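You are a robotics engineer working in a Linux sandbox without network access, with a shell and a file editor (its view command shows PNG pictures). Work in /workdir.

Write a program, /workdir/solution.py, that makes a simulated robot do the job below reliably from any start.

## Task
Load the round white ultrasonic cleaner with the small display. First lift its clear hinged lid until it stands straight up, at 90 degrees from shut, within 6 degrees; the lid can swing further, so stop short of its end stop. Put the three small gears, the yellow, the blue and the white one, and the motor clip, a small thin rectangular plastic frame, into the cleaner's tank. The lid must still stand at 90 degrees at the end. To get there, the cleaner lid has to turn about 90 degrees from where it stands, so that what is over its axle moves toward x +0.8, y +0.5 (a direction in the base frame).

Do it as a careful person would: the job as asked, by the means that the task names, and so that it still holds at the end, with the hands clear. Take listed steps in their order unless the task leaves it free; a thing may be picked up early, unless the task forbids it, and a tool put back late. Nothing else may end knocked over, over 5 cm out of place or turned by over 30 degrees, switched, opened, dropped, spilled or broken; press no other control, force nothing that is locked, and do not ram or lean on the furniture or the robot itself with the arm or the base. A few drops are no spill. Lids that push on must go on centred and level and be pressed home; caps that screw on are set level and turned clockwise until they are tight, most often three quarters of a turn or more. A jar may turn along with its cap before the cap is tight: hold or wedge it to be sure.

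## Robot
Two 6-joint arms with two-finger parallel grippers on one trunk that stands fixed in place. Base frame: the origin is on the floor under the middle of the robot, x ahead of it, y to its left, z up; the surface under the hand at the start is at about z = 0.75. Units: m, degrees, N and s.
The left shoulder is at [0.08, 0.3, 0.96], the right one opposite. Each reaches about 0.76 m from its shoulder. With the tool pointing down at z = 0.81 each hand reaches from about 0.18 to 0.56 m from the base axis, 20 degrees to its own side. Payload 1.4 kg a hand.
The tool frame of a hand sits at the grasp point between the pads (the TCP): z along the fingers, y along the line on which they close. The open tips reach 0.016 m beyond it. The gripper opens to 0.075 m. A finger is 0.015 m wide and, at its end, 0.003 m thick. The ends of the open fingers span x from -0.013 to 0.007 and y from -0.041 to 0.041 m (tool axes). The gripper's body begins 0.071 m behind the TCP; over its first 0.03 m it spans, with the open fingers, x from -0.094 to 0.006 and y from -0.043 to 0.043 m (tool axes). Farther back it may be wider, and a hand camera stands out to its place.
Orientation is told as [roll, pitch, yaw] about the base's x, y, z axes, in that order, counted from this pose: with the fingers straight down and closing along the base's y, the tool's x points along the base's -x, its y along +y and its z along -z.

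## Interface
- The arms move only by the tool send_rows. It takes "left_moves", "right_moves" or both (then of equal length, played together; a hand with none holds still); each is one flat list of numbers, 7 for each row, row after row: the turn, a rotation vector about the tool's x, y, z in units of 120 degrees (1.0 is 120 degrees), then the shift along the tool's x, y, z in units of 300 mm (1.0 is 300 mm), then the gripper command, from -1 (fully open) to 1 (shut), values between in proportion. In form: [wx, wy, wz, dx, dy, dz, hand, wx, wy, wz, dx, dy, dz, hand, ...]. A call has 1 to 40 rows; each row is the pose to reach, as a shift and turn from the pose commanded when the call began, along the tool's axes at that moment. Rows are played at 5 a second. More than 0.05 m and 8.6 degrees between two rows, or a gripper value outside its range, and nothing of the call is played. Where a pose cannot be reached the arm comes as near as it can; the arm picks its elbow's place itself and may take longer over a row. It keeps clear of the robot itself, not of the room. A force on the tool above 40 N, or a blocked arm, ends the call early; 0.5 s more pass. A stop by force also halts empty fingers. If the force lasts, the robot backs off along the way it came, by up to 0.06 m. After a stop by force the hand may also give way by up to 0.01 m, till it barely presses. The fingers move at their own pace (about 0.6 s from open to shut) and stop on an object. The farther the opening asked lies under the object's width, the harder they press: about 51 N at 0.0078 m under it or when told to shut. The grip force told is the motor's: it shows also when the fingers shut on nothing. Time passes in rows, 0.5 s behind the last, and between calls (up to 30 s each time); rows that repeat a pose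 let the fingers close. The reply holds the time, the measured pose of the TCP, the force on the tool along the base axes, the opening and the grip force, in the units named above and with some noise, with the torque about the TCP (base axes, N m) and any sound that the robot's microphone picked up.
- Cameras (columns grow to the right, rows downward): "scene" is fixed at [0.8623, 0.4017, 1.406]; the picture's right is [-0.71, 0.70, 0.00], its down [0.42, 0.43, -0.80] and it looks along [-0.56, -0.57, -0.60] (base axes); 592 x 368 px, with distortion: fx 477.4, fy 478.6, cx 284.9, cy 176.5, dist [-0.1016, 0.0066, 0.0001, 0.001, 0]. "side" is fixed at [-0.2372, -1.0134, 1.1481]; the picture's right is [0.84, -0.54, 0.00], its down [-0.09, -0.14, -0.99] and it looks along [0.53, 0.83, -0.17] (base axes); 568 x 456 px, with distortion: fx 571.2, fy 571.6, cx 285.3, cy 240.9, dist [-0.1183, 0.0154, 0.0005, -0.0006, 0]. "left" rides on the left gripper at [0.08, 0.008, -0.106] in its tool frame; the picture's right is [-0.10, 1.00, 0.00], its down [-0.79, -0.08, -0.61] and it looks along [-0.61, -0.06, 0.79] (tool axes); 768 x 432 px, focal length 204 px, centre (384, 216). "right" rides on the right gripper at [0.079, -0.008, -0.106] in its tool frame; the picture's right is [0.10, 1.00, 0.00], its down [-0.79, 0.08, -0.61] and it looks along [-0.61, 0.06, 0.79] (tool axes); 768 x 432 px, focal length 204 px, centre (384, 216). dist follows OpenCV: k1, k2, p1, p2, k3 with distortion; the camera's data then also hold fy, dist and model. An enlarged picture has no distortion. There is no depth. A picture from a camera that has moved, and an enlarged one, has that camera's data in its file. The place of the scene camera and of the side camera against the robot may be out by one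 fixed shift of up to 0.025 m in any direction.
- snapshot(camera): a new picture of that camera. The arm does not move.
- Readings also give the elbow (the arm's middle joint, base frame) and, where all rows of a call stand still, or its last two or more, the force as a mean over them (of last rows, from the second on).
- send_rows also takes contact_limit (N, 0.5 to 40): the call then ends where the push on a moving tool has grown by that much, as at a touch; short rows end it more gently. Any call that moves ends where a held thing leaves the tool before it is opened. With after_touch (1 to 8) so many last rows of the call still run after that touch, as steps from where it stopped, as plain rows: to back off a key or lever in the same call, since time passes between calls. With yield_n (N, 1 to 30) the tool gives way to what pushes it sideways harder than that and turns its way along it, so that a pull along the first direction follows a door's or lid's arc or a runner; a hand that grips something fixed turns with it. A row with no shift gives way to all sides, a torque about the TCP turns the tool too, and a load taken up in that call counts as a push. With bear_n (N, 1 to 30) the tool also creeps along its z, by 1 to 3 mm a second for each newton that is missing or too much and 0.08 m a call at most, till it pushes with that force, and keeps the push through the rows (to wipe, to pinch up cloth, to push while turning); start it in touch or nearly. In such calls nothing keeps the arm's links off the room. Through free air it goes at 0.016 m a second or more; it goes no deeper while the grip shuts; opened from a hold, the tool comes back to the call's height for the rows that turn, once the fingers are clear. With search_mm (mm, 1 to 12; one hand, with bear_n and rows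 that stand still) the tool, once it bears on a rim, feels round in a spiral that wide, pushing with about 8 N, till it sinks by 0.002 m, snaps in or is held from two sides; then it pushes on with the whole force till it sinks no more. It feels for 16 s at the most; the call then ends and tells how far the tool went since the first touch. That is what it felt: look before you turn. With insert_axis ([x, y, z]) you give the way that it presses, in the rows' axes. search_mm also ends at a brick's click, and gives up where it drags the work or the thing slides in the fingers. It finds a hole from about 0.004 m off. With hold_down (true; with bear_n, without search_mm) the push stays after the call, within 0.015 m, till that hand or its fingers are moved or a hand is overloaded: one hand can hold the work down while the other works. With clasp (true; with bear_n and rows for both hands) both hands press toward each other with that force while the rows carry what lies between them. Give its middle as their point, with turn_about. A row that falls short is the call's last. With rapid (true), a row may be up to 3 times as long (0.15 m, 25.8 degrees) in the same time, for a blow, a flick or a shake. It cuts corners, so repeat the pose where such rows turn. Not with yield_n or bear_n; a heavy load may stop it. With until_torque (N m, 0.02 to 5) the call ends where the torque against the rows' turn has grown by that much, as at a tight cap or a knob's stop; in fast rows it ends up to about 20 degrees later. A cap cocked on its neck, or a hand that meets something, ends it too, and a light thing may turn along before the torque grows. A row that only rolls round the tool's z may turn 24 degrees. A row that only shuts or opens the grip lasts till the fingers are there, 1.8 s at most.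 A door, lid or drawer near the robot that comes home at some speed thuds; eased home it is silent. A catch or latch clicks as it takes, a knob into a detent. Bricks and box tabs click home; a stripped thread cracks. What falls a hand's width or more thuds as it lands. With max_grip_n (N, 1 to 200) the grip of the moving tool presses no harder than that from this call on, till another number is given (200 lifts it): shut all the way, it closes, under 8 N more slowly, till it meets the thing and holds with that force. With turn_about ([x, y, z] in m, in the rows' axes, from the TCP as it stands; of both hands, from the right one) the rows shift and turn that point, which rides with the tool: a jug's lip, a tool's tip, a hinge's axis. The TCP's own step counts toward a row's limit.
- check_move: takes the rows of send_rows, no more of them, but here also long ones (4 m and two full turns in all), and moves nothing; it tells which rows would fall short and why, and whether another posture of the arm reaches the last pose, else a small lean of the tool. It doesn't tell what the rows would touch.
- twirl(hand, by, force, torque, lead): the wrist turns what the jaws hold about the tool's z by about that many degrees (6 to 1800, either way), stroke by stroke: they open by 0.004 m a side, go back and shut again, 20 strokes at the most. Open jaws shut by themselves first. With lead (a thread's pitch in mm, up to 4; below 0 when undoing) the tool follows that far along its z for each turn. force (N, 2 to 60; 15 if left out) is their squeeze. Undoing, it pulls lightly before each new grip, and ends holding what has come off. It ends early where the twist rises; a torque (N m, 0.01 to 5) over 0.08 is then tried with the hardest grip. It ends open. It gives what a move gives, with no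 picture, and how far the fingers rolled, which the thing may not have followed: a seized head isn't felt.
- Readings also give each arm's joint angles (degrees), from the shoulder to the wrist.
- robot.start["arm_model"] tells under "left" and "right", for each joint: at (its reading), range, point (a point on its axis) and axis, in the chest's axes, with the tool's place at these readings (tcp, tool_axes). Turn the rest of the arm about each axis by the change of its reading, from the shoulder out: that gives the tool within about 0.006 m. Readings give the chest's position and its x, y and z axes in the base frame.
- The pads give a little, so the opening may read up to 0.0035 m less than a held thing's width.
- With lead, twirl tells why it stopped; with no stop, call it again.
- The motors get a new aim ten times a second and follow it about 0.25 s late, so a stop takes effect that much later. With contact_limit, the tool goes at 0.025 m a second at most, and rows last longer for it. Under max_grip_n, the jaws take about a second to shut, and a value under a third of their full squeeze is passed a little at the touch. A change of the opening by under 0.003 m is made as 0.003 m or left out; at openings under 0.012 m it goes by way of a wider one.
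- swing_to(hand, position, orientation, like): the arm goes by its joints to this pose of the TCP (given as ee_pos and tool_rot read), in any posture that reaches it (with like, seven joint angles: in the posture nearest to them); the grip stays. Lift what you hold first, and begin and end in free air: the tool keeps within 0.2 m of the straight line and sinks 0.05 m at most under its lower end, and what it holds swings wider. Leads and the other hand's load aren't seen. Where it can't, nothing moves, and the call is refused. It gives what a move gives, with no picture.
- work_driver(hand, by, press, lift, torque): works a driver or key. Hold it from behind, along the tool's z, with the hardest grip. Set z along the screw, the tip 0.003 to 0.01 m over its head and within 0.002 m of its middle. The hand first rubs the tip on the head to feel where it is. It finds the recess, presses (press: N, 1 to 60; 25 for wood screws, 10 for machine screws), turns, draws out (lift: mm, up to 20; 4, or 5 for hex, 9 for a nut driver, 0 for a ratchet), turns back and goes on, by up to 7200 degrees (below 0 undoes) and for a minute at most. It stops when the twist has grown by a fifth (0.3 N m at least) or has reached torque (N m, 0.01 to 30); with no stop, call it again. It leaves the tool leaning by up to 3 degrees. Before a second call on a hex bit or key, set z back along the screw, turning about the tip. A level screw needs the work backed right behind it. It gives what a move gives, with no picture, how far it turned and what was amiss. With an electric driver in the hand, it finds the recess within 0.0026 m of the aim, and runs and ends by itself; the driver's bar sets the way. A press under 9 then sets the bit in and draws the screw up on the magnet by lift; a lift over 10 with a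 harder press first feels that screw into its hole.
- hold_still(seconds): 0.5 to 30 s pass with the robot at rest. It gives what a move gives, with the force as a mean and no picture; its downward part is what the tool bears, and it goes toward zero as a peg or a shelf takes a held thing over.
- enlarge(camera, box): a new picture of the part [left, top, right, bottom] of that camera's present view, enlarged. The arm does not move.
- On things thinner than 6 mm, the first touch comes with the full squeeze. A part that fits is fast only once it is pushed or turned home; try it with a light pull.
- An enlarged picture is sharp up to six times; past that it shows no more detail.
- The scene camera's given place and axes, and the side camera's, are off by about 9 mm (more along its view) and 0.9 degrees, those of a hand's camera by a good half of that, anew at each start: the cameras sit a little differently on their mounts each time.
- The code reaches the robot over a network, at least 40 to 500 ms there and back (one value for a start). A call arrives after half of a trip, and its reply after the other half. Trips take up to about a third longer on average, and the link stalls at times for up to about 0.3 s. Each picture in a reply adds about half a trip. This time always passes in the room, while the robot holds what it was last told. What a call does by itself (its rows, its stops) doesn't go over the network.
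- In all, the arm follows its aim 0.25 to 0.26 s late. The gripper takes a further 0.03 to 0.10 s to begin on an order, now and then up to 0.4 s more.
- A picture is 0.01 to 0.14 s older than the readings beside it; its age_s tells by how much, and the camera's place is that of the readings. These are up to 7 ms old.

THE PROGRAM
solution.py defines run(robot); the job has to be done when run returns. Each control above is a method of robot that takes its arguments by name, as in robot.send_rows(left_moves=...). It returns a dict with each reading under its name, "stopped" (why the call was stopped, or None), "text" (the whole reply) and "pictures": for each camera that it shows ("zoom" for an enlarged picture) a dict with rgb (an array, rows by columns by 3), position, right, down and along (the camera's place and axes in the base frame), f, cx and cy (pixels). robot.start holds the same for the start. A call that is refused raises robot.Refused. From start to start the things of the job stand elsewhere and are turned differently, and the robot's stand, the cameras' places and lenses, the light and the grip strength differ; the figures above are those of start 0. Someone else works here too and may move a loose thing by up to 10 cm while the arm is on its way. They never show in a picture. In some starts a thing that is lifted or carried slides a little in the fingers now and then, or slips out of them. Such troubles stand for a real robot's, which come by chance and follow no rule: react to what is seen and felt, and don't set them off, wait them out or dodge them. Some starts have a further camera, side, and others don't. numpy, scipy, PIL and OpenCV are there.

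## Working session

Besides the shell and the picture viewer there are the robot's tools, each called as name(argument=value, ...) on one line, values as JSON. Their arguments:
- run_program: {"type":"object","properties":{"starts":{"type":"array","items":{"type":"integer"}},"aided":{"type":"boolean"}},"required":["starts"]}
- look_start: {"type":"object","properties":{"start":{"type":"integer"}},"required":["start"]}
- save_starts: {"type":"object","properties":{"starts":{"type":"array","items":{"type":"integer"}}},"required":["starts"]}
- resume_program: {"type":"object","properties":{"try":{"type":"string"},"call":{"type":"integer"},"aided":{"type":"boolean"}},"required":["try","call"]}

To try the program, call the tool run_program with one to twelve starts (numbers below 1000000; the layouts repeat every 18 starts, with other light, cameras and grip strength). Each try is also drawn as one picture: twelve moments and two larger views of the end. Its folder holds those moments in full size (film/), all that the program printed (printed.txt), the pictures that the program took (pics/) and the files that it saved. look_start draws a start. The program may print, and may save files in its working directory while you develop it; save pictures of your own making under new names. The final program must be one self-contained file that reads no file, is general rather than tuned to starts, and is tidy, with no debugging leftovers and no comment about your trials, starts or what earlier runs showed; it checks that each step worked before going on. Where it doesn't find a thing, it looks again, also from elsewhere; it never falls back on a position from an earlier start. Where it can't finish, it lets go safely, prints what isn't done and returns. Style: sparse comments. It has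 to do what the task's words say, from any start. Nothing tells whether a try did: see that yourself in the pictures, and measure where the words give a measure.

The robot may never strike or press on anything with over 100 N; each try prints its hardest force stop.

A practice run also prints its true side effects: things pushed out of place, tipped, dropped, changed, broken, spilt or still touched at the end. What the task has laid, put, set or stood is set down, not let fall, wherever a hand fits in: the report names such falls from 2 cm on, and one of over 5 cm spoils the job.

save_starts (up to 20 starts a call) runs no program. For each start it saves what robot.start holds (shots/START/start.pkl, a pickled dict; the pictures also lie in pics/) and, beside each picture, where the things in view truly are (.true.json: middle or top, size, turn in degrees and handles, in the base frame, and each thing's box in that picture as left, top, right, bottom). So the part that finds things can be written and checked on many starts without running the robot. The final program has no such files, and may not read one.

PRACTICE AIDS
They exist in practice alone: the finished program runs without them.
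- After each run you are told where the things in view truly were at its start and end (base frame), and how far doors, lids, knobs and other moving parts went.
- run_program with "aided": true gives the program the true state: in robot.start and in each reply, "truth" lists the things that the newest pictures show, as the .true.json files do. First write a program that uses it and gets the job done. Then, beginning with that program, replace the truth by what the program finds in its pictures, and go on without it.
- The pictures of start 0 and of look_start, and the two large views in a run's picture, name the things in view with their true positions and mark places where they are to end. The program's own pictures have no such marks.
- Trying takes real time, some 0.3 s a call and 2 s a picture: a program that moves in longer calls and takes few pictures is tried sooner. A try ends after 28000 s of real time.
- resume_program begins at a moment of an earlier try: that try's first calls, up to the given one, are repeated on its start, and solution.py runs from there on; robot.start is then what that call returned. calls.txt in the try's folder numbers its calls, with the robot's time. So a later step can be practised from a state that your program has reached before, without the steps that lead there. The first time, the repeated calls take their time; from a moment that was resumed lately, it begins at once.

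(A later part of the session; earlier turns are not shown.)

```bash
cd /workdir && cat src/f_*.py src/g_*.py src/h_*.py
```

```text
# For each gear: its teeth, the radius at which they show best, and the range of its green-over-blue tint.
GEARS = {"yellow gear": (31, 0.0084, (-0.17, 1.5)), "blue gear": (26, 0.0073, (-1.8, -0.5)),
         "white gear": (29, 0.0079, (-0.55, -0.24))}
CLIP = "motor clip"
PARTS = [*GEARS, CLIP]
BARS, CLIP_HALF = np.array([0.0165, 0.012]), np.array([0.0205, 0.016])
DISC_TOP, BAR_TOP = 0.003, 0.0045


class Sighting:
    """A part seen in a picture; the clip's yaw is the heading of its long sides."""

    def __init__(self, name, place, score, yaw=0.0):
        self.name, self.place, self.score, self.yaw = name, place, score, yaw

    def half_width(self, direction):
        if self.name != CLIP:
            return GEARS[self.name][1] + 0.0006 + 0 * direction[..., 0]
        return np.abs(direction @ along(np.array([self.yaw, self.yaw + 90])).T) @ CLIP_HALF

    def fills(self, opening, direction):
        """Whether jaws that have shut along a direction stand as they do with a full hold on the part."""
        least = CLIP_HALF[1] - 0.001 if self.name == CLIP else GEARS[self.name][1]
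        return 2 * least - 0.0012 < opening < 2 * self.half_width(direction) + 0.003

    def corners(self, margin=0.0):
        """Points that enclose the part."""
        if self.name == CLIP:
            half = np.r_[CLIP_HALF + 2 * margin, 0]
            ring = box(-half, half)[::2] @ turn(np.radians(self.yaw) * UP).T
        else:
            ring = along(np.arange(0, 360, 45)) * (GEARS[self.name][1] + 0.001 + margin)
        return np.vstack([self.place + ring + z * UP for z in (0, 0.007)])


def offsets(half, step):
    return plane_grid((0, 0), half, step, 0)[..., :2]


def mean_over(image, where):
    return cv2.filter2D(image, -1, np.float32(where / where.sum()))


def frame_kernel(yaw, step, gap, width):
    """Weights that take the mean beside the clip's bars from the mean on them, inside and outside."""
    xy = offsets(0.024 + gap, step) @ along(np.array([yaw, yaw + 90]))[:, :2].T
    beyond = (np.abs(xy) - BARS).max(-1)
    on, inner, outer = (np.exp(-((beyond - d) / width) ** 2) for d in (0, -gap, gap))
    return np.float32(on / on.sum() - inner / inner.sum()), np.float32(on / on.sum() - outer / outer.sum())


def tint_fits(name, tint):
    low, high = GEARS[name][2]
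    return np.clip(1 + np.minimum(tint[..., 1] - low, high - tint[..., 1]) / 0.1, 0, 1) * (tint[..., 0] < 0)


def peaks(name, scores, grid, least, yaws=None):
    top = (scores == cv2.dilate(scores, np.ones((25, 25)))) & (scores > least)
    floor = np.array([1, 1, 0])
    return [Sighting(name, grid[i, j] * floor + TABLE * UP, scores[i, j], 0 if yaws is None else yaws[i, j])
            for i, j in np.argwhere(top)[:20]]


def glimpses(picture, centre, half):
    """Things on the table that have the size, shape and colour of one of the parts."""
    step = 0.001
    grid = plane_grid(centre, half, step, TABLE + DISC_TOP)
    foreign = np.nan_to_num(picture.sample(picture.foreign, grid), nan=0.5)
    tint = picture.sample(picture.tint, grid, 0)
    shade = picture.sample(np.nan_to_num(picture.shade), grid, 0)
    r = np.linalg.norm(offsets(0.015, step), axis=-1)
    disc, core, ring = r < 0.0068, r < 0.005, (r > 0.0115) & (r < 0.0145)
    blob = mean_over(foreign, disc) - mean_over(foreign, ring)
    lighter = mean_over(shade, core) - mean_over(shade, ring)
    found = []
    for name in GEARS:
        bright = np.clip((lighter + (1.0 if name == "blue gear" else 0.35)) / 0.3, 0, 1)
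        found += peaks(name, np.float32(blob * bright * tint_fits(name, mean_over(tint, core))), grid, 0.35)
    yaws = np.arange(0, 180, 10)
    kernels = (frame_kernel(yaw, step, 0.0055, 0.0012) for yaw in yaws)
    frames = np.array([np.minimum(*(cv2.filter2D(foreign, -1, k) for k in pair)) for pair in kernels])
    return found + peaks(CLIP, frames.max(0), grid, 0.35, yaws[frames.argmax(0)])


def toothed(picture, name, centre, half):
    """The place near centre that best shows this gear's teeth and colour."""
    teeth, radius, _ = GEARS[name]
    step = 0.00025
    grid = plane_grid(centre, half + 0.01, step, centre[2] + DISC_TOP)
    shade = picture.sample(picture.shade, grid)
    seen = np.float32(np.isfinite(shade))
    shade = np.nan_to_num(shade)
    shade = seen * np.tanh((shade - cv2.blur(shade, (9, 9)) / (cv2.blur(seen, (9, 9)) + 1e-6)) / 0.2)
    xy = offsets(0.01, step)
    r, angle = np.linalg.norm(xy, axis=-1), np.arctan2(xy[..., 1], xy[..., 0])
    rim = np.exp(-((r - radius) / 0.0005) ** 2)
    waves = (cv2.filter2D(shade, -1, np.float32(rim * wave(teeth * angle) / rim.sum())) for wave in (np.cos, np.sin))
    scores = np.hypot(*waves) * tint_fits(name, mean_over(picture.sample(picture.tint, grid, 0), r < 0.005))
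    scores[np.linalg.norm((grid - centre)[..., :2], axis=-1) > half] = 0
    best = np.unravel_index(scores.argmax(), scores.shape)
    return Sighting(name, grid[best] - DISC_TOP * UP, 2.5 * scores[best])


def framed(picture, centre, half):
    """The place near centre that best shows the clip's four bars."""
    step = 0.0005
    grid = plane_grid(centre, half + 0.028, step, centre[2] + BAR_TOP)
    layers = [picture.sample(picture.shade, grid) / 0.5, picture.sample(picture.tint[..., 1], grid) / 0.3]
    layers = [np.nan_to_num(layer, nan=np.nanmedian(layer)) for layer in layers if np.isfinite(layer).any()]
    best = Sighting(CLIP, centre, 0)
    for yaw in np.arange(0, 180, 4):
        kernels = frame_kernel(yaw, step, 0.0028, 0.0006)
        sides = [[cv2.filter2D(layer, -1, k) for k in kernels] for layer in layers]
        scores = sum((np.maximum(np.minimum(a, b), np.minimum(-a, -b)) for a, b in sides), 0 * grid[..., 0])
        scores[np.linalg.norm((grid - centre)[..., :2], axis=-1) > half] = 0
        if scores.max() > best.score:
            best = Sighting(CLIP, grid[np.unravel_index(scores.argmax(), scores.shape)] - BAR_TOP * UP, scores.max(), yaw)
    return best


def locate(picture, name, centre, half):
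    """The best sighting of a part that lies at the height of centre and near it, in an enlarged picture."""
    return framed(picture, centre, half) if name == CLIP else toothed(picture, name, centre, half)


CEILING = TABLE + 0.07  # Loose things on the table are taken to be no taller.
STAND = np.array([[-0.2, -0.44, 0.0], [0.165, 0.44, 0.878]])
LINK_RADIUS = 0.04


class Clutter:
    """What may stand round a part: all the space through which no picture shows bare table."""

    STEP = 0.0025

    def __init__(self, part, pictures, fresh, cleaner):
        heights = np.arange(TABLE + self.STEP, CEILING, self.STEP)
        cells = plane_grid(part.place, 0.17, self.STEP, 0) + heights[:, None, None, None] * UP
        self.corner = cells[0, 0, 0]

        def bare(picture, mask, where):
            return picture.sample(mask, where.reshape(-1, *where.shape[2:])).reshape(where.shape[:-1])

        free = np.zeros(cells.shape[:-1], bool)
        for picture in pictures:
            free |= bare(picture, picture.wood, cells) > 0.9
        seen_free = seen = np.False_
        for picture in fresh:
            mask = np.where(picture.hidden, np.nan, picture.wood).astype(np.float32)
            cv2.fillConvexPoly(mask, cv2.convexHull(picture.project(part.corners(0.002)).astype(np.int32)), 1)
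            values = bare(picture, mask, cells)
            free |= values > 0.9
            seen_free, seen = seen_free | (values[:3] > 0.5), seen | np.isfinite(values[:3])
        free[:3] &= seen_free | ~seen
        free |= np.linalg.norm((cells - cleaner.middle)[..., :2], axis=-1) < BODY + 0.008
        solid = ndimage.binary_opening(~free, np.ones((1, 2, 2)))
        solid = np.logical_or.accumulate(solid[::-1])[::-1]
        solid[:, [0, -1]] = solid[:, :, [0, -1]] = True
        depth = ndimage.distance_transform_edt(solid)
        self.field = self.STEP * np.where(solid, 0.5 - depth, ndimage.distance_transform_edt(~solid) - 0.5)

    def distance(self, points):
        index = np.moveaxis((points - self.corner) / self.STEP, -1, 0)[[2, 0, 1]]
        aside = ndimage.map_coordinates(self.field, index, order=1, mode="nearest")
        above = points[..., 2] - CEILING
        return np.where(above > 0, np.hypot(np.maximum(aside, 0), above), aside)


def carried(p, rot, points):
    """Points of the tool frame in the base frame, for poses in batches."""
    return p[..., None, :] + points @ rot.swapaxes(-1, -2)


def link_points(joints):
    """Points along the forearm, which is cranked upward at the elbow, and along the wrist."""
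    shoulder, elbow, wrist = (joints[..., j:j + 1, :] for j in (1, 2, 3))
    crank = elbow + 0.06 * unit(np.cross(wrist - elbow, np.cross(UP, elbow - shoulder + wrist - shoulder)))
    return np.concatenate([elbow, crank + np.linspace(0, 1, 7)[:, None] * (wrist - crank), joints[..., 4:, :]], -2)


class Room:
    """What an arm must keep clear of while the other is parked, and ways round it."""

    def __init__(self, arms):
        self.arms, self.cleaner, self.parked = arms, None, {}
        for arm, other in zip(arms, arms[::-1]):
            p, rot, joints, _ = other.model.frames(other.chain.home)
            hand = carried(p, rot, np.array([[-0.03, 0, -0.04], [0.06, 0, -0.11]]))
            self.parked[arm] = cKDTree(np.vstack([link_points(joints), hand]))

    def fixed_distance(self, arm, points, cleaner=True):
        gaps = [box_distance(points, STAND), self.parked[arm].query(points)[0] - 0.075]
        if cleaner and self.cleaner:
            gaps.append(self.cleaner.distance(points))
        return np.min(gaps, 0)

    def link_gap(self, arm, q):
        return self.fixed_distance(arm, link_points(arm.model.frames(q)[2])).min(-1) - LINK_RADIUS

    def gap(self, arm, q):
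        """How far the arm and its load are from anything, the loose things taken at their tallest."""
        points = carried(*arm.model.frames(q)[:2], np.vstack([hand_points(arm.opening), arm.load]))
        ceiling = CEILING if self.cleaner else TABLE + RIM + 0.01
        gaps = np.minimum(self.fixed_distance(arm, points), points[..., 2] - ceiling)
        return np.minimum(gaps.min(-1), self.link_gap(arm, q))

    def route(self, arm, goal):
        """Joint angles to go through to the goal, keeping clear."""
        ends = np.array([arm.q, goal])
        end_places, end_gaps = arm.model.frames(ends)[0], self.gap(arm, ends)

        def clear(a, b, margin):
            q = np.linspace(a, b, int(np.abs(b - a).max() / 0.04) + 3)
            away = np.linalg.norm(arm.model.frames(q)[0][:, None] - end_places, axis=-1)
            return (self.gap(arm, q) > np.minimum(margin, (0.7 * end_gaps - 0.002 + 0.1 * away).min(1))).all()

        def length(a, b):
            return np.linalg.norm((a - b) * [2, 2, 2, 1, 1, 0.5], axis=-1)

        if clear(arm.q, goal, 0.02):
            return [goal]
        blend = arm.q + RANDOM.uniform(-0.1, 1.1, (400, 1)) * (goal - arm.q)
        stops = blend + RANDOM.normal(size=(400, 6)) * RANDOM.uniform(0.05, 0.6, (400, 1))
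        stops = np.clip(stops, arm.chain.low, arm.chain.high)
        stops = stops[self.gap(arm, stops) > 0.025]
        stops = stops[np.argsort(length(stops, arm.q) + length(stops, goal))][:120]
        for margin in (0.02, 0.01):
            outward, inward = [], []
            for stop in stops:
                leaves, arrives = clear(arm.q, stop, margin), clear(stop, goal, margin)
                if leaves and arrives:
                    return [stop, goal]
                outward += [stop] * int(leaves)
                inward += [stop] * int(arrives)
            for a, b in sorted(((a, b) for a in outward[:15] for b in inward[:15]), key=lambda pair: length(*pair)):
                if clear(a, b, margin):
                    return [a, b, goal]
        raise Trouble("no clear way for the arm")

    def viewpoint(self, arm, target, radius, distance, merit, avoid):
        """The score and the joint angles of the best look at a ball; merit rates directions from it to the camera."""
        n = 1500
        rot = attitude(heading(target - arm.chain.points[0]), RANDOM.uniform(-10, 75, n))
        rot = rot @ turn(RANDOM.normal(0, 0.25, (n, 1)) * [1, 0, 0]) @ turn(RANDOM.uniform(-1.9, 1.9, (n, 1)) * UP)
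        ranges = distance * RANDOM.uniform(0.95, 1.5, n)
        rays = unit(np.c_[RANDOM.uniform(-0.45, np.maximum(0.14 - radius / ranges, -0.4)), RANDOM.uniform(-0.35, 0.35, n),
                          np.ones(n)])
        p = target - (rot @ (arm.model.camera_place + rays * ranges[:, None])[..., None])[..., 0]
        toward = -(rot @ rays[..., None])[..., 0]
        q, good = arm.reach(p, rot)
        scores = merit(toward) - ranges / distance - 0.15 * np.abs(q - arm.q).max(1) - 0.6 * np.abs(rot[:, 2, 1])
        for eye in avoid:
            scores -= 2 * np.maximum(0, 0.6 - np.linalg.norm(toward - unit(eye - target), axis=1))
        if self.cleaner and np.linalg.norm((target - self.cleaner.middle)[:2]) > BODY:
            sight = target + toward[:, None] * np.linspace(0.02, 0.15, 10)[:, None]
            scores -= 2 * (self.cleaner.distance(sight).min(1) < 0.005)
        if good.any():
            good[good] = self.gap(arm, q[good]) > 0.025
        scores[~good] = -np.inf
        return scores.max(), q[scores.argmax()]


TAB_GRIP, PAD = np.array([0.0725, 0, 0.003]), np.array([0.0005, 0, 0.011])
TAB_OPENING, TAB_WAY, RELEASE = 0.044, 0.035, 0.005
TILTS = range(-10, 56, 5)


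class Plan:
    """A pose of the tool, reached along a straight line from p + away."""

    def __init__(self, arm, p, rot, away, opening, gap, cost):
        self.arm, self.p, self.rot, self.away = arm, p, rot, away
        self.opening, self.gap, self.cost = opening, gap, cost

    @property
    def tilt(self):
        return np.degrees(np.arctan2(-self.rot[2, 0], -self.rot[2, 2]))


def crowding(gap, enough):
    return 3 * np.maximum(0, 1 - gap / enough) ** 2


def strain(arm, q):
    """A cost for joints near their limits."""
    return np.maximum(0, 1 - np.minimum(q - arm.chain.low, arm.chain.high - q) / 0.2).sum(-1)


def effort(room, arm, p, rot, away):
    """A cost for the arm's posture along these ways in, infinite where it cannot go."""
    q, reached = arm.reach(p[:, None] + np.linspace(0, 1, 3)[:, None] * away[:, None], rot[:, None])
    links = room.link_gap(arm, q).min(1)
    return np.where(reached.all(1) & (links > 0), 0.5 * strain(arm, q).max(1) + crowding(links, 0.015), np.inf)


def cheapest(arm, p, rot, away, opening, gap, cost):
    i = cost.argmin()
    return Plan(arm, p[i], rot[i], away[i], opening[i], gap[i], cost[i]) if np.isfinite(cost[i]) else None


def plan_grasp(room, arm, part, clutter, tilts=TILTS):
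    """A way to pinch a part where it lies, or None."""
    radial = heading(part.place - arm.chain.points[0])
    yaw, tilt, spare = (g.ravel() for g in np.meshgrid(np.arange(-120, 121, 6), tilts, [0.004, 0.008]))
    rot = attitude(radial + yaw, tilt)
    p = part.place - pinch_offset(rot)
    away = unit(UP - rot[:, :, 2])
    away *= (CEILING + 0.025 - TABLE) / away[:, 2:]
    opening = np.minimum(2 * (part.half_width(rot[:, :, 1]) + spare), OPEN)
    cost = np.abs(tilt - 8) / 40 + np.abs(yaw) / 250 + 0.6 * (spare < 0.005) + effort(room, arm, p, rot, away)
    if part.name == CLIP:
        askew = np.abs((radial + yaw - part.yaw + 90) % 180 - 90)
        cost += (np.minimum(askew, 90 - askew) / 20) ** 2 + 1.2 * (askew > 45)
    hand, gap = carried(p, rot, hand_points(opening)), np.inf
    for share in (0, 0.15, 0.4, 0.7, 1):
        points = hand + share * away[:, None]
        gap = np.minimum(gap, np.minimum(clutter.distance(points), room.fixed_distance(arm, points) - 0.003).min(1))
    return cheapest(arm, p, rot, away, opening, gap, cost + crowding(gap, 0.009))


def plan_placing(room, arm, opening, load, held, taken):
    """A way to set a load, picked up with the tool's axes at held, on the tank's floor beside the parts taken."""
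    cleaner, hand, centre = room.cleaner, hand_points(opening + RELEASE), load.mean(0)
    radial, size = heading(cleaner.middle - arm.chain.points[0]), np.linalg.norm(load - centre, axis=1).mean()
    low, high = np.array([[radial - 120, -5, -0.4, -0.036, -0.036, 0.003], [radial + 120, 55, 0.4, 0.036, 0.036, 0.014]])
    tried = RANDOM.uniform(low, high, (3000, 6))
    for spread in (0.1, 0.06, 0.035, 0.02, 0):
        yaw, tilt, lean, x, y, drop = tried.T
        rot = attitude(yaw, tilt) @ turn(lean[:, None] * [1, 0, 0])
        spot = cleaner.floor + np.c_[x, y, 0 * x] @ cleaner.axes.T
        height = np.maximum(drop - (hand @ rot[:, 2].T).min(0), 0.001 - (load @ rot[:, 2].T).min(0))
        p = spot - (rot @ centre) * [1, 1, 0] + height[:, None] * UP
        away = np.tile((DEPTH + 0.028) * UP, (len(p), 1))
        points = np.hstack([carried(p + share * away, rot, hand) for share in (0, 0.3, 0.6, 1)])
        points[..., 2] = np.maximum(points[..., 2], cleaner.floor[2] + 0.015)
        gap, lid_gap = cleaner.distance(points, lid=False).min(1), cleaner.lid_distance(points, cleaner.angle).min(1)
        spread_out = np.linalg.norm((carried(p, rot, load) - cleaner.floor)[..., :2], axis=-1).max(1)
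        fall, slant = height + rot[:, 2] @ centre, np.arccos(np.clip(rot[:, 2] @ held[2], -1, 1))
        cost = slant + (fall / 0.016) ** 2 + (fall / 0.016) ** 6 - 10 * np.hypot(x, y) + crowding(MOUTH - spread_out, 0.01)
        cost += crowding(gap, 0.014) + crowding(lid_gap, 0.025) + 5 * (np.minimum(gap, lid_gap) < 0.003)
        for other in taken:
            apart = (spot - other.place) * [1, 1, 0]
            cost += 0.25 / size * np.maximum(0, size + other.half_width(unit(apart)) - np.linalg.norm(apart, axis=1))
        best, rest = np.split(np.argsort(cost), [400])
        cost[best] += effort(room, arm, p[best], rot[best], away[best])
        cost[rest] = np.inf
        tried = np.repeat(tried[np.argsort(cost)[:40]], 20, 0)
        tried = np.clip(tried + spread * (high - low) * RANDOM.normal(size=tried.shape), low, high)
    gap = np.minimum(gap, lid_gap)
    return cheapest(arm, p, rot, away, opening + RELEASE + 0 * gap, gap, np.where(gap > 0.001, cost, np.inf))


def lid_poses(cleaner, angle, flip, tilt, lean):
    """Poses that hold the lid's tab by its sides."""
    rot = cleaner.axes @ attitude(180 + flip, tilt) @ turn(np.radians(lean)[..., None] * [1, 0, 0])
    origin, axes = cleaner.lid_frame(angle)
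    return origin + axes @ TAB_GRIP - rot @ PAD, rot


def tab_plan(arm, p, rot):
    return Plan(arm, p, rot, TAB_WAY * unit(UP - rot[:, 2]), TAB_OPENING, 0, 0)


def plan_lid(room, arm, goal):
    """The cost and the steps (angle, flip, tilt, lean) of the best way to take the lid to an angle by its tab."""
    cleaner, best = room.cleaner, (np.inf, None)
    angles = np.linspace(cleaner.angle, goal, int(abs(goal - cleaner.angle) / 10.1) + 2)
    tilt, lean = (g.ravel() for g in np.meshgrid(np.arange(-25, 71, 5), np.arange(-20, 21, 4)))
    change = ((tilt[:, None] - tilt) / 14) ** 2 + ((lean[:, None] - lean) / 8) ** 2
    for flip in (0, 180):
        total, came_from = np.zeros(len(tilt)), []
        for angle in angles:
            p, rot = lid_poses(cleaner, angle, flip, tilt, lean)
            q, reached = arm.reach(p, rot)
            if not reached.any():
                total += np.inf
                break
            hand = carried(p, rot, hand_points(2 * TAB[1, 1]))
            gap = np.minimum(cleaner.distance(hand, lid=False), cleaner.lid_distance(hand, angle, tab=False)).min(1)
            others = np.minimum(room.fixed_distance(arm, hand, cleaner=False), hand[..., 2] - CEILING).min(1)
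            cost = crowding(gap, 0.003) + crowding(others, 0.01) + (lean / 10) ** 2 + ((tilt - 35) / 60) ** 2
            cost += 0.5 * strain(arm, q) + np.where(reached, 0, np.inf)
            if angle in angles[[0, -1]]:
                cost += np.where(arm.reach(p + TAB_WAY * unit(UP - rot[:, :, 2]), rot)[1], 0, np.inf)
            came_from.append((total + change).argmin(1))
            total = (total + change).min(1) + cost
        if total.min() < best[0]:
            states = [total.argmin()]
            for back in came_from[:0:-1]:
                states.insert(0, back[states[0]])
            best = total.min(), np.c_[angles, flip + 0 * angles, tilt[states], lean[states]]
    return best


def plan_handover(room, arm, name, tilt, pictures):
    """A way to lay a part, held at this tilt, on a bare place where the other arm can pinch it."""
    grid, bare = bare_table(pictures)
    bare &= np.linalg.norm((grid - room.cleaner.middle)[..., :2], axis=-1) > BODY + 0.02
    far = np.max([np.linalg.norm((grid - hand.chain.points[0])[..., :2], axis=-1) for hand in room.arms], 0)
    space = TABLE_STEP * ndimage.distance_transform_edt(bare)
    merit = np.minimum(space, 0.06) - 0.3 * np.maximum(far, 0.5)
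    best = (merit == ndimage.maximum_filter(merit, 5)) & (space > 0.03)
    for spot in grid[best][np.argsort(-merit[best])][:8]:
        part = Sighting(name, spot, 0, heading(spot - arm.chain.points[0]))
        clutter = Clutter(part, pictures, [], room.cleaner)
        plans = {hand: plan_grasp(room, hand, part, clutter, [tilt] if hand is arm else TILTS) for hand in room.arms}
        if all(plan and plan.gap > 0.005 for plan in plans.values()):
            return plans[arm]
    return None
```

```bash
cd /workdir && cat src/i_*.py dev.py tracer.py pv.py
```

```text
UPRIGHT, LID_SLACK = 90.0, 3.5
# Poses of the right hand for a first look round: x, y, z, the tilt away from the arm's base, and the roll.
ROUND = [(0.33, -0.30, 0.93, 0, 0), (0.30, -0.17, 0.95, 0, -8), (0.35, -0.03, 0.94, 5, -33), (0.40, -0.08, 0.92, 0, 47),
         (0.48, -0.16, 0.93, 12, -8), (0.58, -0.17, 0.905, 27, 55), (0.61, -0.24, 0.895, 30, 0), (0.40, -0.24, 0.90, 0, -60)]


def steep(toward):
    return 3 * (np.minimum(toward[:, 2], 0.93) - 0.93)


def oblique(toward):
    return -3 * np.abs(toward[:, 2] - 0.82)


class Scout:
    """Moves the cameras and keeps what they have seen."""

    def __init__(self, robot):
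        self.arms = [Arm(robot, side) for side in ("right", "left")]
        self.room = Room(self.arms)
        self.calibration = Calibration([arm.model for arm in self.arms])
        self.pictures, self.hints, self.doubts, self.last_seen = [], [], [], {}
        self.cleaner_lost = True

    def travel(self, arm, goal, opening=None):
        for other in self.arms:
            if other is not arm:
                self.park(other)
        arm.follow(self.room.route(arm, goal), 0.03 if len(arm.load) else 0.04, opening)

    def park(self, arm):
        if np.abs(arm.q - arm.chain.home).max() > 0.1:
            arm.follow(self.room.route(arm, arm.chain.home), 0.04)

    def note(self, picture):
        """Use a wide picture to calibrate the arm and to learn where parts may lie."""
        picture.view.update()
        self.calibration.add(picture)
        self.pictures.append(picture)
        self.hints += glimpses(picture, picture.view.place + 0.2 * picture.view.axes[:, 2], 0.25)

    def look(self, arm):
        picture = arm.look(WIDE)
        self.note(picture)
        arm.view = picture.view
        return picture

    def survey(self, arm):
        """Look round from fixed poses, which also calibrates the arm."""
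        if arm.view:
            return
        mirror, pictures = np.sign(-arm.chain.points[0, 1]), [arm.look(WIDE)]
        for x, y, z, tilt, roll in ROUND:
            p = np.array([x, mirror * y, z])
            rot = attitude(heading(p - arm.chain.points[0]), tilt) @ turn(np.radians(-mirror * roll) * UP)
            q, reached = arm.reach(p, rot)
            if reached and self.room.gap(arm, q) > 0.02:
                self.travel(arm, q, OPEN)
                pictures.append(arm.look(WIDE))
        arm.model.wood, arm.model.tips_seen = wood_colour(pictures, self.pictures), find_fingertips(pictures)
        self.calibration.adjust()
        for picture in pictures:
            self.note(picture)
        arm.view = pictures[-1].view

    def view(self, target, radius, distance, merit=steep, avoid=()):
        """Bring a camera to where it sees a ball well, and take a wide picture. Gives the arm."""
        offers = [(*self.room.viewpoint(arm, target, radius, distance, merit, avoid), arm) for arm in self.arms[:1]]
        if offers[0][0] < -2.8:
            score, q = self.room.viewpoint(self.arms[1], target, radius, distance, merit, avoid)
            offers.append((score - 1, q, self.arms[1]))
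        score, q, arm = max(offers, key=lambda offer: offer[0])
        if not np.isfinite(score):
            raise NoView("no place to look from")
        self.survey(arm)
        self.travel(arm, q)
        self.look(arm)
        return arm

    def find_cleaner(self):
        """Find the cleaner from all pictures so far or, once it has been moved, from new ones."""
        known, first = self.room.cleaner, 0
        if known:
            first = len(self.pictures)
            for _ in range(4):
                self.view(known.middle, 0.15, 0.3, oblique, [picture.view.place for picture in self.pictures[first:]])
        for arm in self.arms:
            self.survey(arm)
            for spot in band_spots(self.pictures[first:]):
                cleaner, close = Cleaner(spot, known.angle if known else 0.0), []
                if cleaner.fit(self.pictures[first:]) < 4:
                    continue
                self.room.cleaner = cleaner
                for _ in range(2):
                    eyes = [picture.view.place for picture in close]
                    close.append(self.view(spot, 0.1, 0.24, oblique, eyes).look_at(spot, 0.1))
                cleaner.fit(self.pictures[first:] + close)
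                if any(cleaner.shift_seen(picture) is not None for picture in close):
                    self.cleaner_lost = False
                    return
        self.room.cleaner = known
        raise NoView("the cleaner is not to be seen")

    def cleaner_shift(self, arm):
        """What to add to a place at the cleaner to get the hand there, from a new look."""
        cleaner = self.room.cleaner
        shift = cleaner.shift_seen(self.look(arm))
        if shift is None:
            self.cleaner_lost = True
            raise Trouble("the cleaner is not where it was")
        return shift - arm.drift(cleaner.middle)

    def measure_lid(self):
        """Correct the lid's angle by where its tab is seen against the cleaner's body."""
        cleaner, eyes = self.room.cleaner, []
        origin, axes = cleaner.lid_frame(cleaner.angle)
        scores = 0.5 * (np.abs(LID_ANGLES - cleaner.angle) < 10)

        def merit(toward):
            return steep(toward) - 2 * np.abs(np.abs(toward @ cleaner.axes[:, 0]) - 0.45)
        for _ in range(5):
            eyes.append(self.view(origin + axes @ TAB_GRIP, 0.05, 0.17, merit, eyes).view.place)
            shift = cleaner.shift_seen(self.pictures[-1])
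            if shift is not None:
                scores = scores + cleaner.lid_scores(self.pictures[-1], shift)
                best = LID_ANGLES[scores.argmax()]
                if scores.max() > max(1.5, scores[np.abs(LID_ANGLES - best) > 5].max() + 0.4):
                    cleaner.angle = best
                    return
        if scores.max() <= 0.5:
            self.cleaner_lost = True
            raise Trouble("the cleaner is not where it was")

    def likeliest(self, name):
        """The place with the most and best glimpses of a part, and their weight."""
        hints = [hint for hint in self.hints if hint.name == name]
        if not hints:
            return None, 0
        places, weights = np.array([hint.place for hint in hints]), np.array([hint.score for hint in hints]) ** 6
        support = (np.linalg.norm(places[:, None] - places, axis=-1) < 0.008) * weights
        total = support.sum(1) * [0.1 ** len(self.looks_in_vain(name, place)) for place in places]
        return np.average(places, 0, support[total.argmax()]), total.max()

    def looks_in_vain(self, name, spot):
        return [eye for part, place, eye in self.doubts if part == name and np.linalg.norm(place - spot) < 0.015]

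    def expect(self, name, place):
        self.last_seen[name] = place
        self.hints.append(Sighting(name, place * [1, 1, 0] + TABLE * UP, 1))

    def forget(self, spot):
        self.hints = [hint for hint in self.hints if np.linalg.norm(hint.place - spot) > 0.012]

    def confirm(self, arm, name, spot):
        """The part, if an enlarged picture shows it near a spot on the table, and whether the spot is bare."""
        picture = arm.look_at(spot, 0.04)
        part = locate(picture, name, spot, 0.015)
        shape = max([g.score for g in glimpses(picture, part.place, 0.03)
                     if g.name == name and np.linalg.norm(g.place - part.place) < 0.005], default=0)
        if part.score + shape > (1.35 if name == CLIP else 1.0):
            part.picture, self.last_seen[name] = picture, part.place
            return part, False
        bare = picture.sample(picture.wood, plane_grid(spot, 0.014 if name == CLIP else 0.008, 0.001, TABLE)).mean() > 0.93
        if bare:
            self.forget(spot)
        return None, bare

    def find(self, name):
        """Look at likely places, and from new standpoints, till the part is confirmed on the table."""
        centre = self.last_seen.get(name, self.room.cleaner.middle) * [1, 1, 0] + TABLE * UP
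        grid, bare = bare_table(self.pictures)
        places = grid[10::28, 10::28][ndimage.maximum_filter(bare, 21)[10::28, 10::28]]
        places = [centre] + sorted(places, key=lambda place: np.linalg.norm(place - centre))
        for _ in range(28):
            spot, weight = self.likeliest(name)
            if weight < 0.08 and places:
                with suppress(NoView):
                    self.view(places.pop(0), 0.12, 0.24)
            elif weight > 0.004:
                eye = spot + UP
                with suppress(NoView):
                    arm = self.view(spot, 0.04, 0.18, steep, self.looks_in_vain(name, spot))
                    part, eye = self.confirm(arm, name, spot)[0], arm.view.place
                    if part:
                        return part
                self.doubts.append((name, spot, eye))
        raise NoView("the " + name + " is not to be seen")

    def find_in_tank(self, name):
        floor, eyes = self.room.cleaner.floor, []
        for _ in range(3):
            picture = self.view(floor, 0.05, 0.22, lambda toward: 6 * (toward[:, 2] - 1), eyes).look_at(floor, 0.055)
            eyes.append(picture.view.place)
            part = locate(picture, name, floor, 0.042)
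            if part.score > (0.6 if name == CLIP else 0.42):
                return part
        return None


class Job:
    """The steps of the job, each checked and tried again where it fails."""

    def __init__(self, robot):
        self.robot, self.scout = robot, Scout(robot)
        self.arms, self.room = self.scout.arms, self.scout.room
        self.loader, self.picked, self.let_go, self.in_tank = self.arms[0], None, {}, {}

    def approach(self, plan, opening=None):
        self.scout.survey(plan.arm)
        self.scout.travel(plan.arm, plan.arm.reach(plan.p + plan.away, plan.rot)[0], opening)
        plan.arm.way_out = plan

    def withdraw(self, arm):
        """Go back up the line that the hand came down."""
        plan = arm.way_out
        if not len(arm.load) and arm.asked < plan.opening:
            arm.set_jaws(plan.opening, 4)
        arm.go(plan.p + plan.away, plan.rot, 0.02)
        arm.way_out = None

    def swing_lid(self, arm, steps):
        """Pinch the lid's tab by its sides and take it along its arc."""
        cleaner = self.room.cleaner
        plan = tab_plan(arm, *lid_poses(cleaner, *steps[0]))
        self.approach(plan, TAB_OPENING)
        shift = self.scout.cleaner_shift(arm)
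        arm.close_in(plan.p + shift, plan.rot, 0.5 * plan.away, [0.002, 0.003, 0.002])
        arm.set_jaws(0, 7, max_grip_n=5)
        if abs(arm.opening - 2 * TAB[1, 1]) > 0.005:
            raise Trouble("the fingers missed the lid's tab")

        def pinch_angle():
            p, rot = arm.pose()
            return cleaner.angle_of(p + rot @ PAD - shift)
        offset = pinch_angle() - cleaner.angle
        shares = np.linspace(0, len(steps) - 1, 4 * len(steps))[1:]
        fine = np.stack([np.interp(shares, np.arange(len(steps)), column) for column in steps.T], 1)
        p, rot = map(np.array, zip(*(lid_poses(cleaner, *step) for step in fine + [offset, 0, 0, 0])))
        try:
            arm.follow(arm.reach(p + shift, rot)[0], 0.008)
            short = UPRIGHT - (pinch_angle() - offset)
            if abs(short) > 1:
                arm.go(lid_poses(cleaner, *fine[-1] + [offset + 0.7 * short, 0, 0, 0])[0] + shift, rot[-1], 0.008)
        finally:
            cleaner.angle, arm.way_out = pinch_angle() - offset, tab_plan(arm, *arm.pose())
        self.withdraw(arm)

    def raise_lid(self):
        """Measure the lid and swing it till it stands upright."""
        cleaner = self.room.cleaner
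        for swings_left in (2, 1, 0):
            if cleaner.angle > 0:
                self.scout.measure_lid()
            if abs(cleaner.angle - UPRIGHT) < LID_SLACK or not swings_left:
                break
            cost, steps, arm = *plan_lid(self.room, self.arms[0], UPRIGHT), self.arms[0]
            if cost > 6:
                other_cost, other_steps = plan_lid(self.room, self.arms[1], UPRIGHT)
                if other_cost < cost - 5:
                    steps, arm = other_steps, self.arms[1]
            if steps is None:
                raise Trouble("the lid is out of reach")
            self.swing_lid(arm, steps)
        if abs(cleaner.angle - UPRIGHT) >= LID_SLACK:
            raise Trouble(f"the lid stands at {cleaner.angle:.0f} degrees")

    def choose_grasp(self, part):
        """The best grasp, if need be after more looks at what stands round the part."""
        fresh = [self.scout.pictures[-1], part.picture]
        for looks_left in (2, 1, 0):
            clutter = Clutter(part, self.scout.pictures, fresh, self.room.cleaner)
            plan = plan_grasp(self.room, self.loader, part, clutter)
            if plan is None or plan.gap < -0.004 or (plan.gap < 0 and not looks_left):
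                other = plan_grasp(self.room, self.other(self.loader), part, clutter)
                plan = max(filter(None, [plan, other]), key=lambda plan: plan.gap, default=None)
            if plan is None or plan.gap > 0.004 or not looks_left:
                break
            arm = self.scout.view(part.place, 0.04, 0.18, steep, [picture.view.place for picture in fresh[::2]])
            seen = self.scout.confirm(arm, part.name, part.place)[0]
            fresh += [self.scout.pictures[-1], seen.picture] if seen else []
        if plan is None or plan.gap < -0.004:
            raise Trouble("the " + part.name + " is out of reach")
        return plan

    def other(self, arm):
        return self.arms[arm is self.arms[0]]

    def pick(self, part):
        """Pinch a part and lift it. Gives the plan that was followed."""
        plan = self.choose_grasp(part)
        arm = plan.arm
        self.approach(plan, plan.opening)
        if plan.tilt < 40:
            arm.go(plan.p + np.interp(plan.tilt, [15, 45], [0.4, 1]) * plan.away, plan.rot, 0.025)
        self.scout.look(arm)
        seen, bare = self.scout.confirm(arm, part.name, part.place)
        shift = (seen or part).place - part.place
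        if bare or np.linalg.norm(shift) > 0.006:
            raise Trouble("the " + part.name + " has been moved")
        plan.p += shift - arm.drift(plan.p)
        arm.close_in(plan.p, plan.rot, 0.2 * plan.away, [0.0025, 0.003, 0.0015], press=0.005)
        arm.set_jaws(0, 7, max_grip_n=12)
        if not part.fills(arm.opening, plan.rot[:, 1]):
            raise Trouble("the fingers missed the " + part.name)
        arm.load, self.picked = (part.corners() + shift - plan.p) @ plan.rot, (part.name, plan)
        self.scout.forget(part.place)
        self.withdraw(arm)
        return plan

    def set_down(self, plan, shift):
        """Lower the load along the plan's line and let it go. Gives the place where it then lies."""
        arm = plan.arm
        arm.go(plan.p + shift + 0.3 * plan.away, plan.rot, 0.015)
        arm.close_in(plan.p + shift, plan.rot, 0.2 * plan.away, [0.005, 0.005, 0.005])
        place, arm.load, self.picked = plan.p + plan.rot @ arm.load.mean(0), NOTHING, None
        self.withdraw(arm)
        return place

    def lay_on_table(self, name, plan):
        plan.opening = plan.arm.opening + RELEASE
        self.approach(plan)
        self.scout.expect(name, self.set_down(plan, 0.001 * UP))

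    def load(self, name):
        """Bring a part into the tank, by way of the other hand if the one that reaches it cannot."""
        for _ in range(2):
            grasp = self.pick(self.scout.find(name))
            arm = grasp.arm
            plan = plan_placing(self.room, arm, arm.opening, arm.load, grasp.rot, self.in_tank.values())
            if plan:
                self.approach(plan)
                self.let_go[name] = self.set_down(plan, self.scout.cleaner_shift(arm))
                self.in_tank[name] = Sighting(name, self.let_go[name], 0)
                return
            self.loader, plan = self.other(arm), plan_handover(self.room, arm, name, grasp.tilt, self.scout.pictures)
            if plan is None:
                break
            self.lay_on_table(name, plan)
        raise Trouble("the tank is out of reach")

    def is_in_tank(self, name):
        """Whether a part that has left the fingers near the tank is seen in it."""
        if name not in self.let_go or np.linalg.norm((self.let_go[name] - self.room.cleaner.middle)[:2]) > 0.12:
            return False
        part = self.scout.find_in_tank(name)
        if part:
            self.in_tank[name] = part
        return part is not None

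    def fetch(self, name):
        if not self.is_in_tank(name):
            self.load(name)
            if not self.is_in_tank(name):
                raise Trouble("the " + name + " is not seen in the tank")

    def recover(self):
        """After a failed step, get the hands back into free air, and empty."""
        for arm in self.arms:
            if len(arm.load):
                load, arm.load = arm.load, NOTHING
                arm.set_jaws(0, 5)
                arm.load = load if arm.opening > 0.01 else NOTHING
                if not len(arm.load):
                    self.let_go[self.picked[0]] = self.scout.last_seen[self.picked[0]] = arm.pose()[0]
            if arm.way_out:
                self.withdraw(arm)
            if not arm.in_step:
                arm.regain_step()
            if len(arm.load):
                self.lay_on_table(*self.picked)

    def attempt(self, step, *arguments):
        """Do a step, anew if it fails. Gives what kept it from being done, or None."""
        patience = 8
        while patience > 0:
            try:
                if self.scout.cleaner_lost:
                    self.scout.find_cleaner()
                return step(*arguments)
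            except (Trouble, self.robot.Refused) as error:
                trouble, patience = str(error), patience - (4 if isinstance(error, NoView) else 1)
            for _ in range(3):
                with suppress(Trouble, self.robot.Refused):
                    self.recover()
                    break
        return trouble

    def run(self):
        """Gives what is not done."""
        trouble = self.attempt(self.raise_lid)
        undone = {"opening the lid": trouble, "loading the tank": trouble and "the lid is not open"}
        if not trouble:
            undone = {"loading the " + name: self.attempt(self.fetch, name) for name in PARTS}
            undone["keeping the lid upright"] = self.attempt(self.raise_lid)
        for arm in self.arms:
            with suppress(Trouble, self.robot.Refused):
                self.scout.park(arm)
        return {step: trouble for step, trouble in undone.items() if trouble}


def run(robot):
    for step, trouble in Job(robot).run().items():
        print(f"Not done: {step} ({trouble})")


import pickle, types, time
np.set_printoptions(precision=1, suppress=True, linewidth=200)
def freeze(p):
    v=p.view
    return dict(jpg=cv2.imencode('.png',p.rgb)[1],k=p.k,place=v.place,axes=v.axes,q=v.q,opening=v.opening,mount=v.model.mount(),links=v.links,nominal=(v.model.camera_place,v.model.camera_axes),wood=getattr(v.model,'wood',None),slack=v.slack)
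def thaw(d):
    p=Picture.__new__(Picture);p.rgb=cv2.imdecode(d['jpg'],1);p.k=d['k']
    m=types.SimpleNamespace(mount=lambda:d['mount'],camera_place=d['nominal'][0],camera_axes=d['nominal'][1],wood=d.get('wood'))
    p.view=View.__new__(View);p.view.__dict__.update(place=d['place'],axes=d['axes'],q=d['q'],opening=d['opening'],model=m,links=d['links'],slack=d.get('slack'));return p


import sys, traceback
LOG=dict(pics=[],events=[],truth={});LINES=[]
def say(*a):
    LINES.append(' '.join(str(x) for x in a))
def wrap(owner,name,after):
    old=getattr(owner,name) if not isinstance(owner,dict) else owner[name]
    def new(*a,**k):
        r=old(*a,**k);after(r,*a,**k);return r
    if isinstance(owner,dict): owner[name]=new
    else: setattr(owner,name,new)
def callers():
    f=sys._getframe(2);out=[]
    while f:
        if f.f_code.co_name not in('new','<module>','run','callers'):out.append(f.f_code.co_name)
        f=f.f_back
    return '<'.join(out[:3])
def ang(R): return 'y%.0f t%.0f l%.0f'%(heading(np.cross(R[:,1],UP)),np.degrees(np.arctan2(-R[2,0],-R[2,2])),np.degrees(np.arcsin(R[2,1])))
JOB=[None]
def cl():
    c=JOB[0].room.cleaner
    return None if c is None else (c.pose.copy(),c.angle)
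def on_look(r,arm,w): LOG['pics'].append([callers(),r,cl(),len(LINES),dict(LOG['truth'])])
wrap(Arm,'look',on_look)
def on_read(r,arm,reply):
    for t in reply.get('truth') or []:
        if t['name'] in('spur gear','motor clip','cleaner lid','ultrasonic cleaner'): LOG['truth'][t['name'],t.get('size',[0])[0]]=t
    if reply.get('stopped'): say('  STOP',reply['stopped'][:90],reply[arm.side+'_ft_force'])
wrap(Arm,'read',on_read)
def on_go(r,arm,p,rot,speed,opening=None):
    say('   go',callers(),'miss',(p-arm.pose()[0])*1000,'F',arm.reply[arm.side+'_ft_force'],'w%.1f'%(arm.opening*1000),'t%.0f'%arm.reply['clock'])
wrap(Arm,'go',on_go)
wrap(Arm,'set_jaws',lambda r,arm,o,*a,**k:say('   jaws %.1f -> %.1f'%(o*1000,arm.opening*1000),arm.reply[arm.side+'_grip_force'],'N'))
wrap(Arm,'drift',lambda r,arm,p:say('   drift',r*1000,'links',arm.view.links))
wrap(Room,'route',lambda r,*a:len(r)>1 and say('   via',len(r)-1))
wrap(Scout,'survey',lambda r,j,arm:j.pictures[-1].view is arm.view and LOG['pics'][-1][0].startswith('survey') and not LINES[-1:]==['x'] and not any(l.startswith('survey '+arm.side) for l in LINES) and say('survey',arm.side,[p.view.links for p in j.pictures],'tips',len(arm.model.tips_seen)))
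wrap(Cleaner,'fit',lambda r,c,pics:say(' fit',np.array(r),c.pose[:3]*1000,np.degrees(c.pose[3:])))
wrap(Cleaner,'shift_seen',lambda r,c,p:say('   shift',callers()[:12],None if r is None else r@c.axes*1000))
def on_lid(r,c,p,shift):
    k=r.argmax();say('   lidview#%d %.1f score %.1f rival %.1f'%(len(LOG['pics'])-1,LID_ANGLES[k],r[k],r[np.abs(LID_ANGLES-LID_ANGLES[k])>6].max()),(p.view.place-c.middle)@c.axes*100)
wrap(Cleaner,'lid_scores',on_lid)
wrap(globals(),'locate',lambda r,pic,name,c,h:say('  locate#%d'%(len(LOG['pics'])-1),name,'%.2f'%r.score,r.place[:2]*1000,'off',(r.place-c)[:2]*1000,'links',JOB[0].scout.pictures[-1].view.links,'el %.0f'%np.degrees(np.arcsin(unit(pic.view.place-c)[2])),'z%.0f'%(c[2]*1000)))
wrap(globals(),'plan_lid',lambda r,room,arm,g:say(' lidplan',arm.side,'%.1f'%r[0],None if r[1] is None else r[1][[0,-1]].ravel()))
for nm in('plan_grasp','plan_placing'):
    wrap(globals(),nm,lambda r,room,arm,*a,nm=nm:say(' ',nm,arm.side,None if r is None else 'cost %.1f gap %.0f open %.0f %s'%(r.cost,r.gap*1000,r.opening*1000,ang(r.rot))))
wrap(Scout,'measure_lid',lambda r,j,*a:say('LID %.1f'%j.room.cleaner.angle,'true',LOG['truth'].get(('cleaner lid',0),{}).get('now')))
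wrap(Job,'swing_lid',lambda r,j,arm,st:say('KIN %s %.1f'%(arm.side,j.room.cleaner.angle)))
_init=Trouble.__init__
def _t(self,*a): say('TROUBLE',a[0].replace('the arm was stopped: stopped in','').replace('the ','')[:70],callers());_init(self,*a)
Trouble.__init__=_t
_ji=Job.__init__
def _j(self,robot): JOB[0]=self;_ji(self,robot)
Job.__init__=_j
_run=run
def run(robot):
    t=time.process_time()
    try: _run(robot)
    except Exception: print(traceback.format_exc()[-1500:]);say(traceback.format_exc())
    finally:
        j=JOB[0];print('clock %.0f cpu %.0f pics %d'%(max(a.reply['clock'] for a in j.arms),time.process_time()-t,len(LOG['pics'])),[l[:60] for l in LINES if l.startswith(('TROUBLE','LID','KIN'))])
        for e in LOG['pics']: e[1]=freeze(e[1])
        LOG['errors']=[a.model.errors for a in j.arms];LOG['cleaner']=cl()
        pickle.dump(LOG,open('log.pkl','wb'));open('trace.txt','w').write('\n'.join(LINES)+'\n')
"""pv.py RUN name idx... : sheet of logged pictures"""
import sys
from ld import *
def log(run):
    L=pickle.load(open(glob.glob('runs/%s*/log.pkl'%run)[0],'rb'))
    for e in L['pics']:e[1]=thaw(e[1])
    return L
if __name__=='__main__':
    L=log(sys.argv[1])
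    if len(sys.argv)==2:
        print(' '.join('%d:%s'%(i,e[0].replace('look_at','Z').replace('look<','W<').split('<')[0]+'.'+e[0].split('<')[1][:7]) for i,e in enumerate(L['pics'])))
    else:
        ims=[]
        for i in map(int,sys.argv[4:]):
            im=L['pics'][i][1].rgb.copy();cv2.putText(im,str(i),(5,30),0,1,(255,0,0),2);ims.append(im)
        sheet('a',ims,int(sys.argv[2]),float(sys.argv[3]))
```

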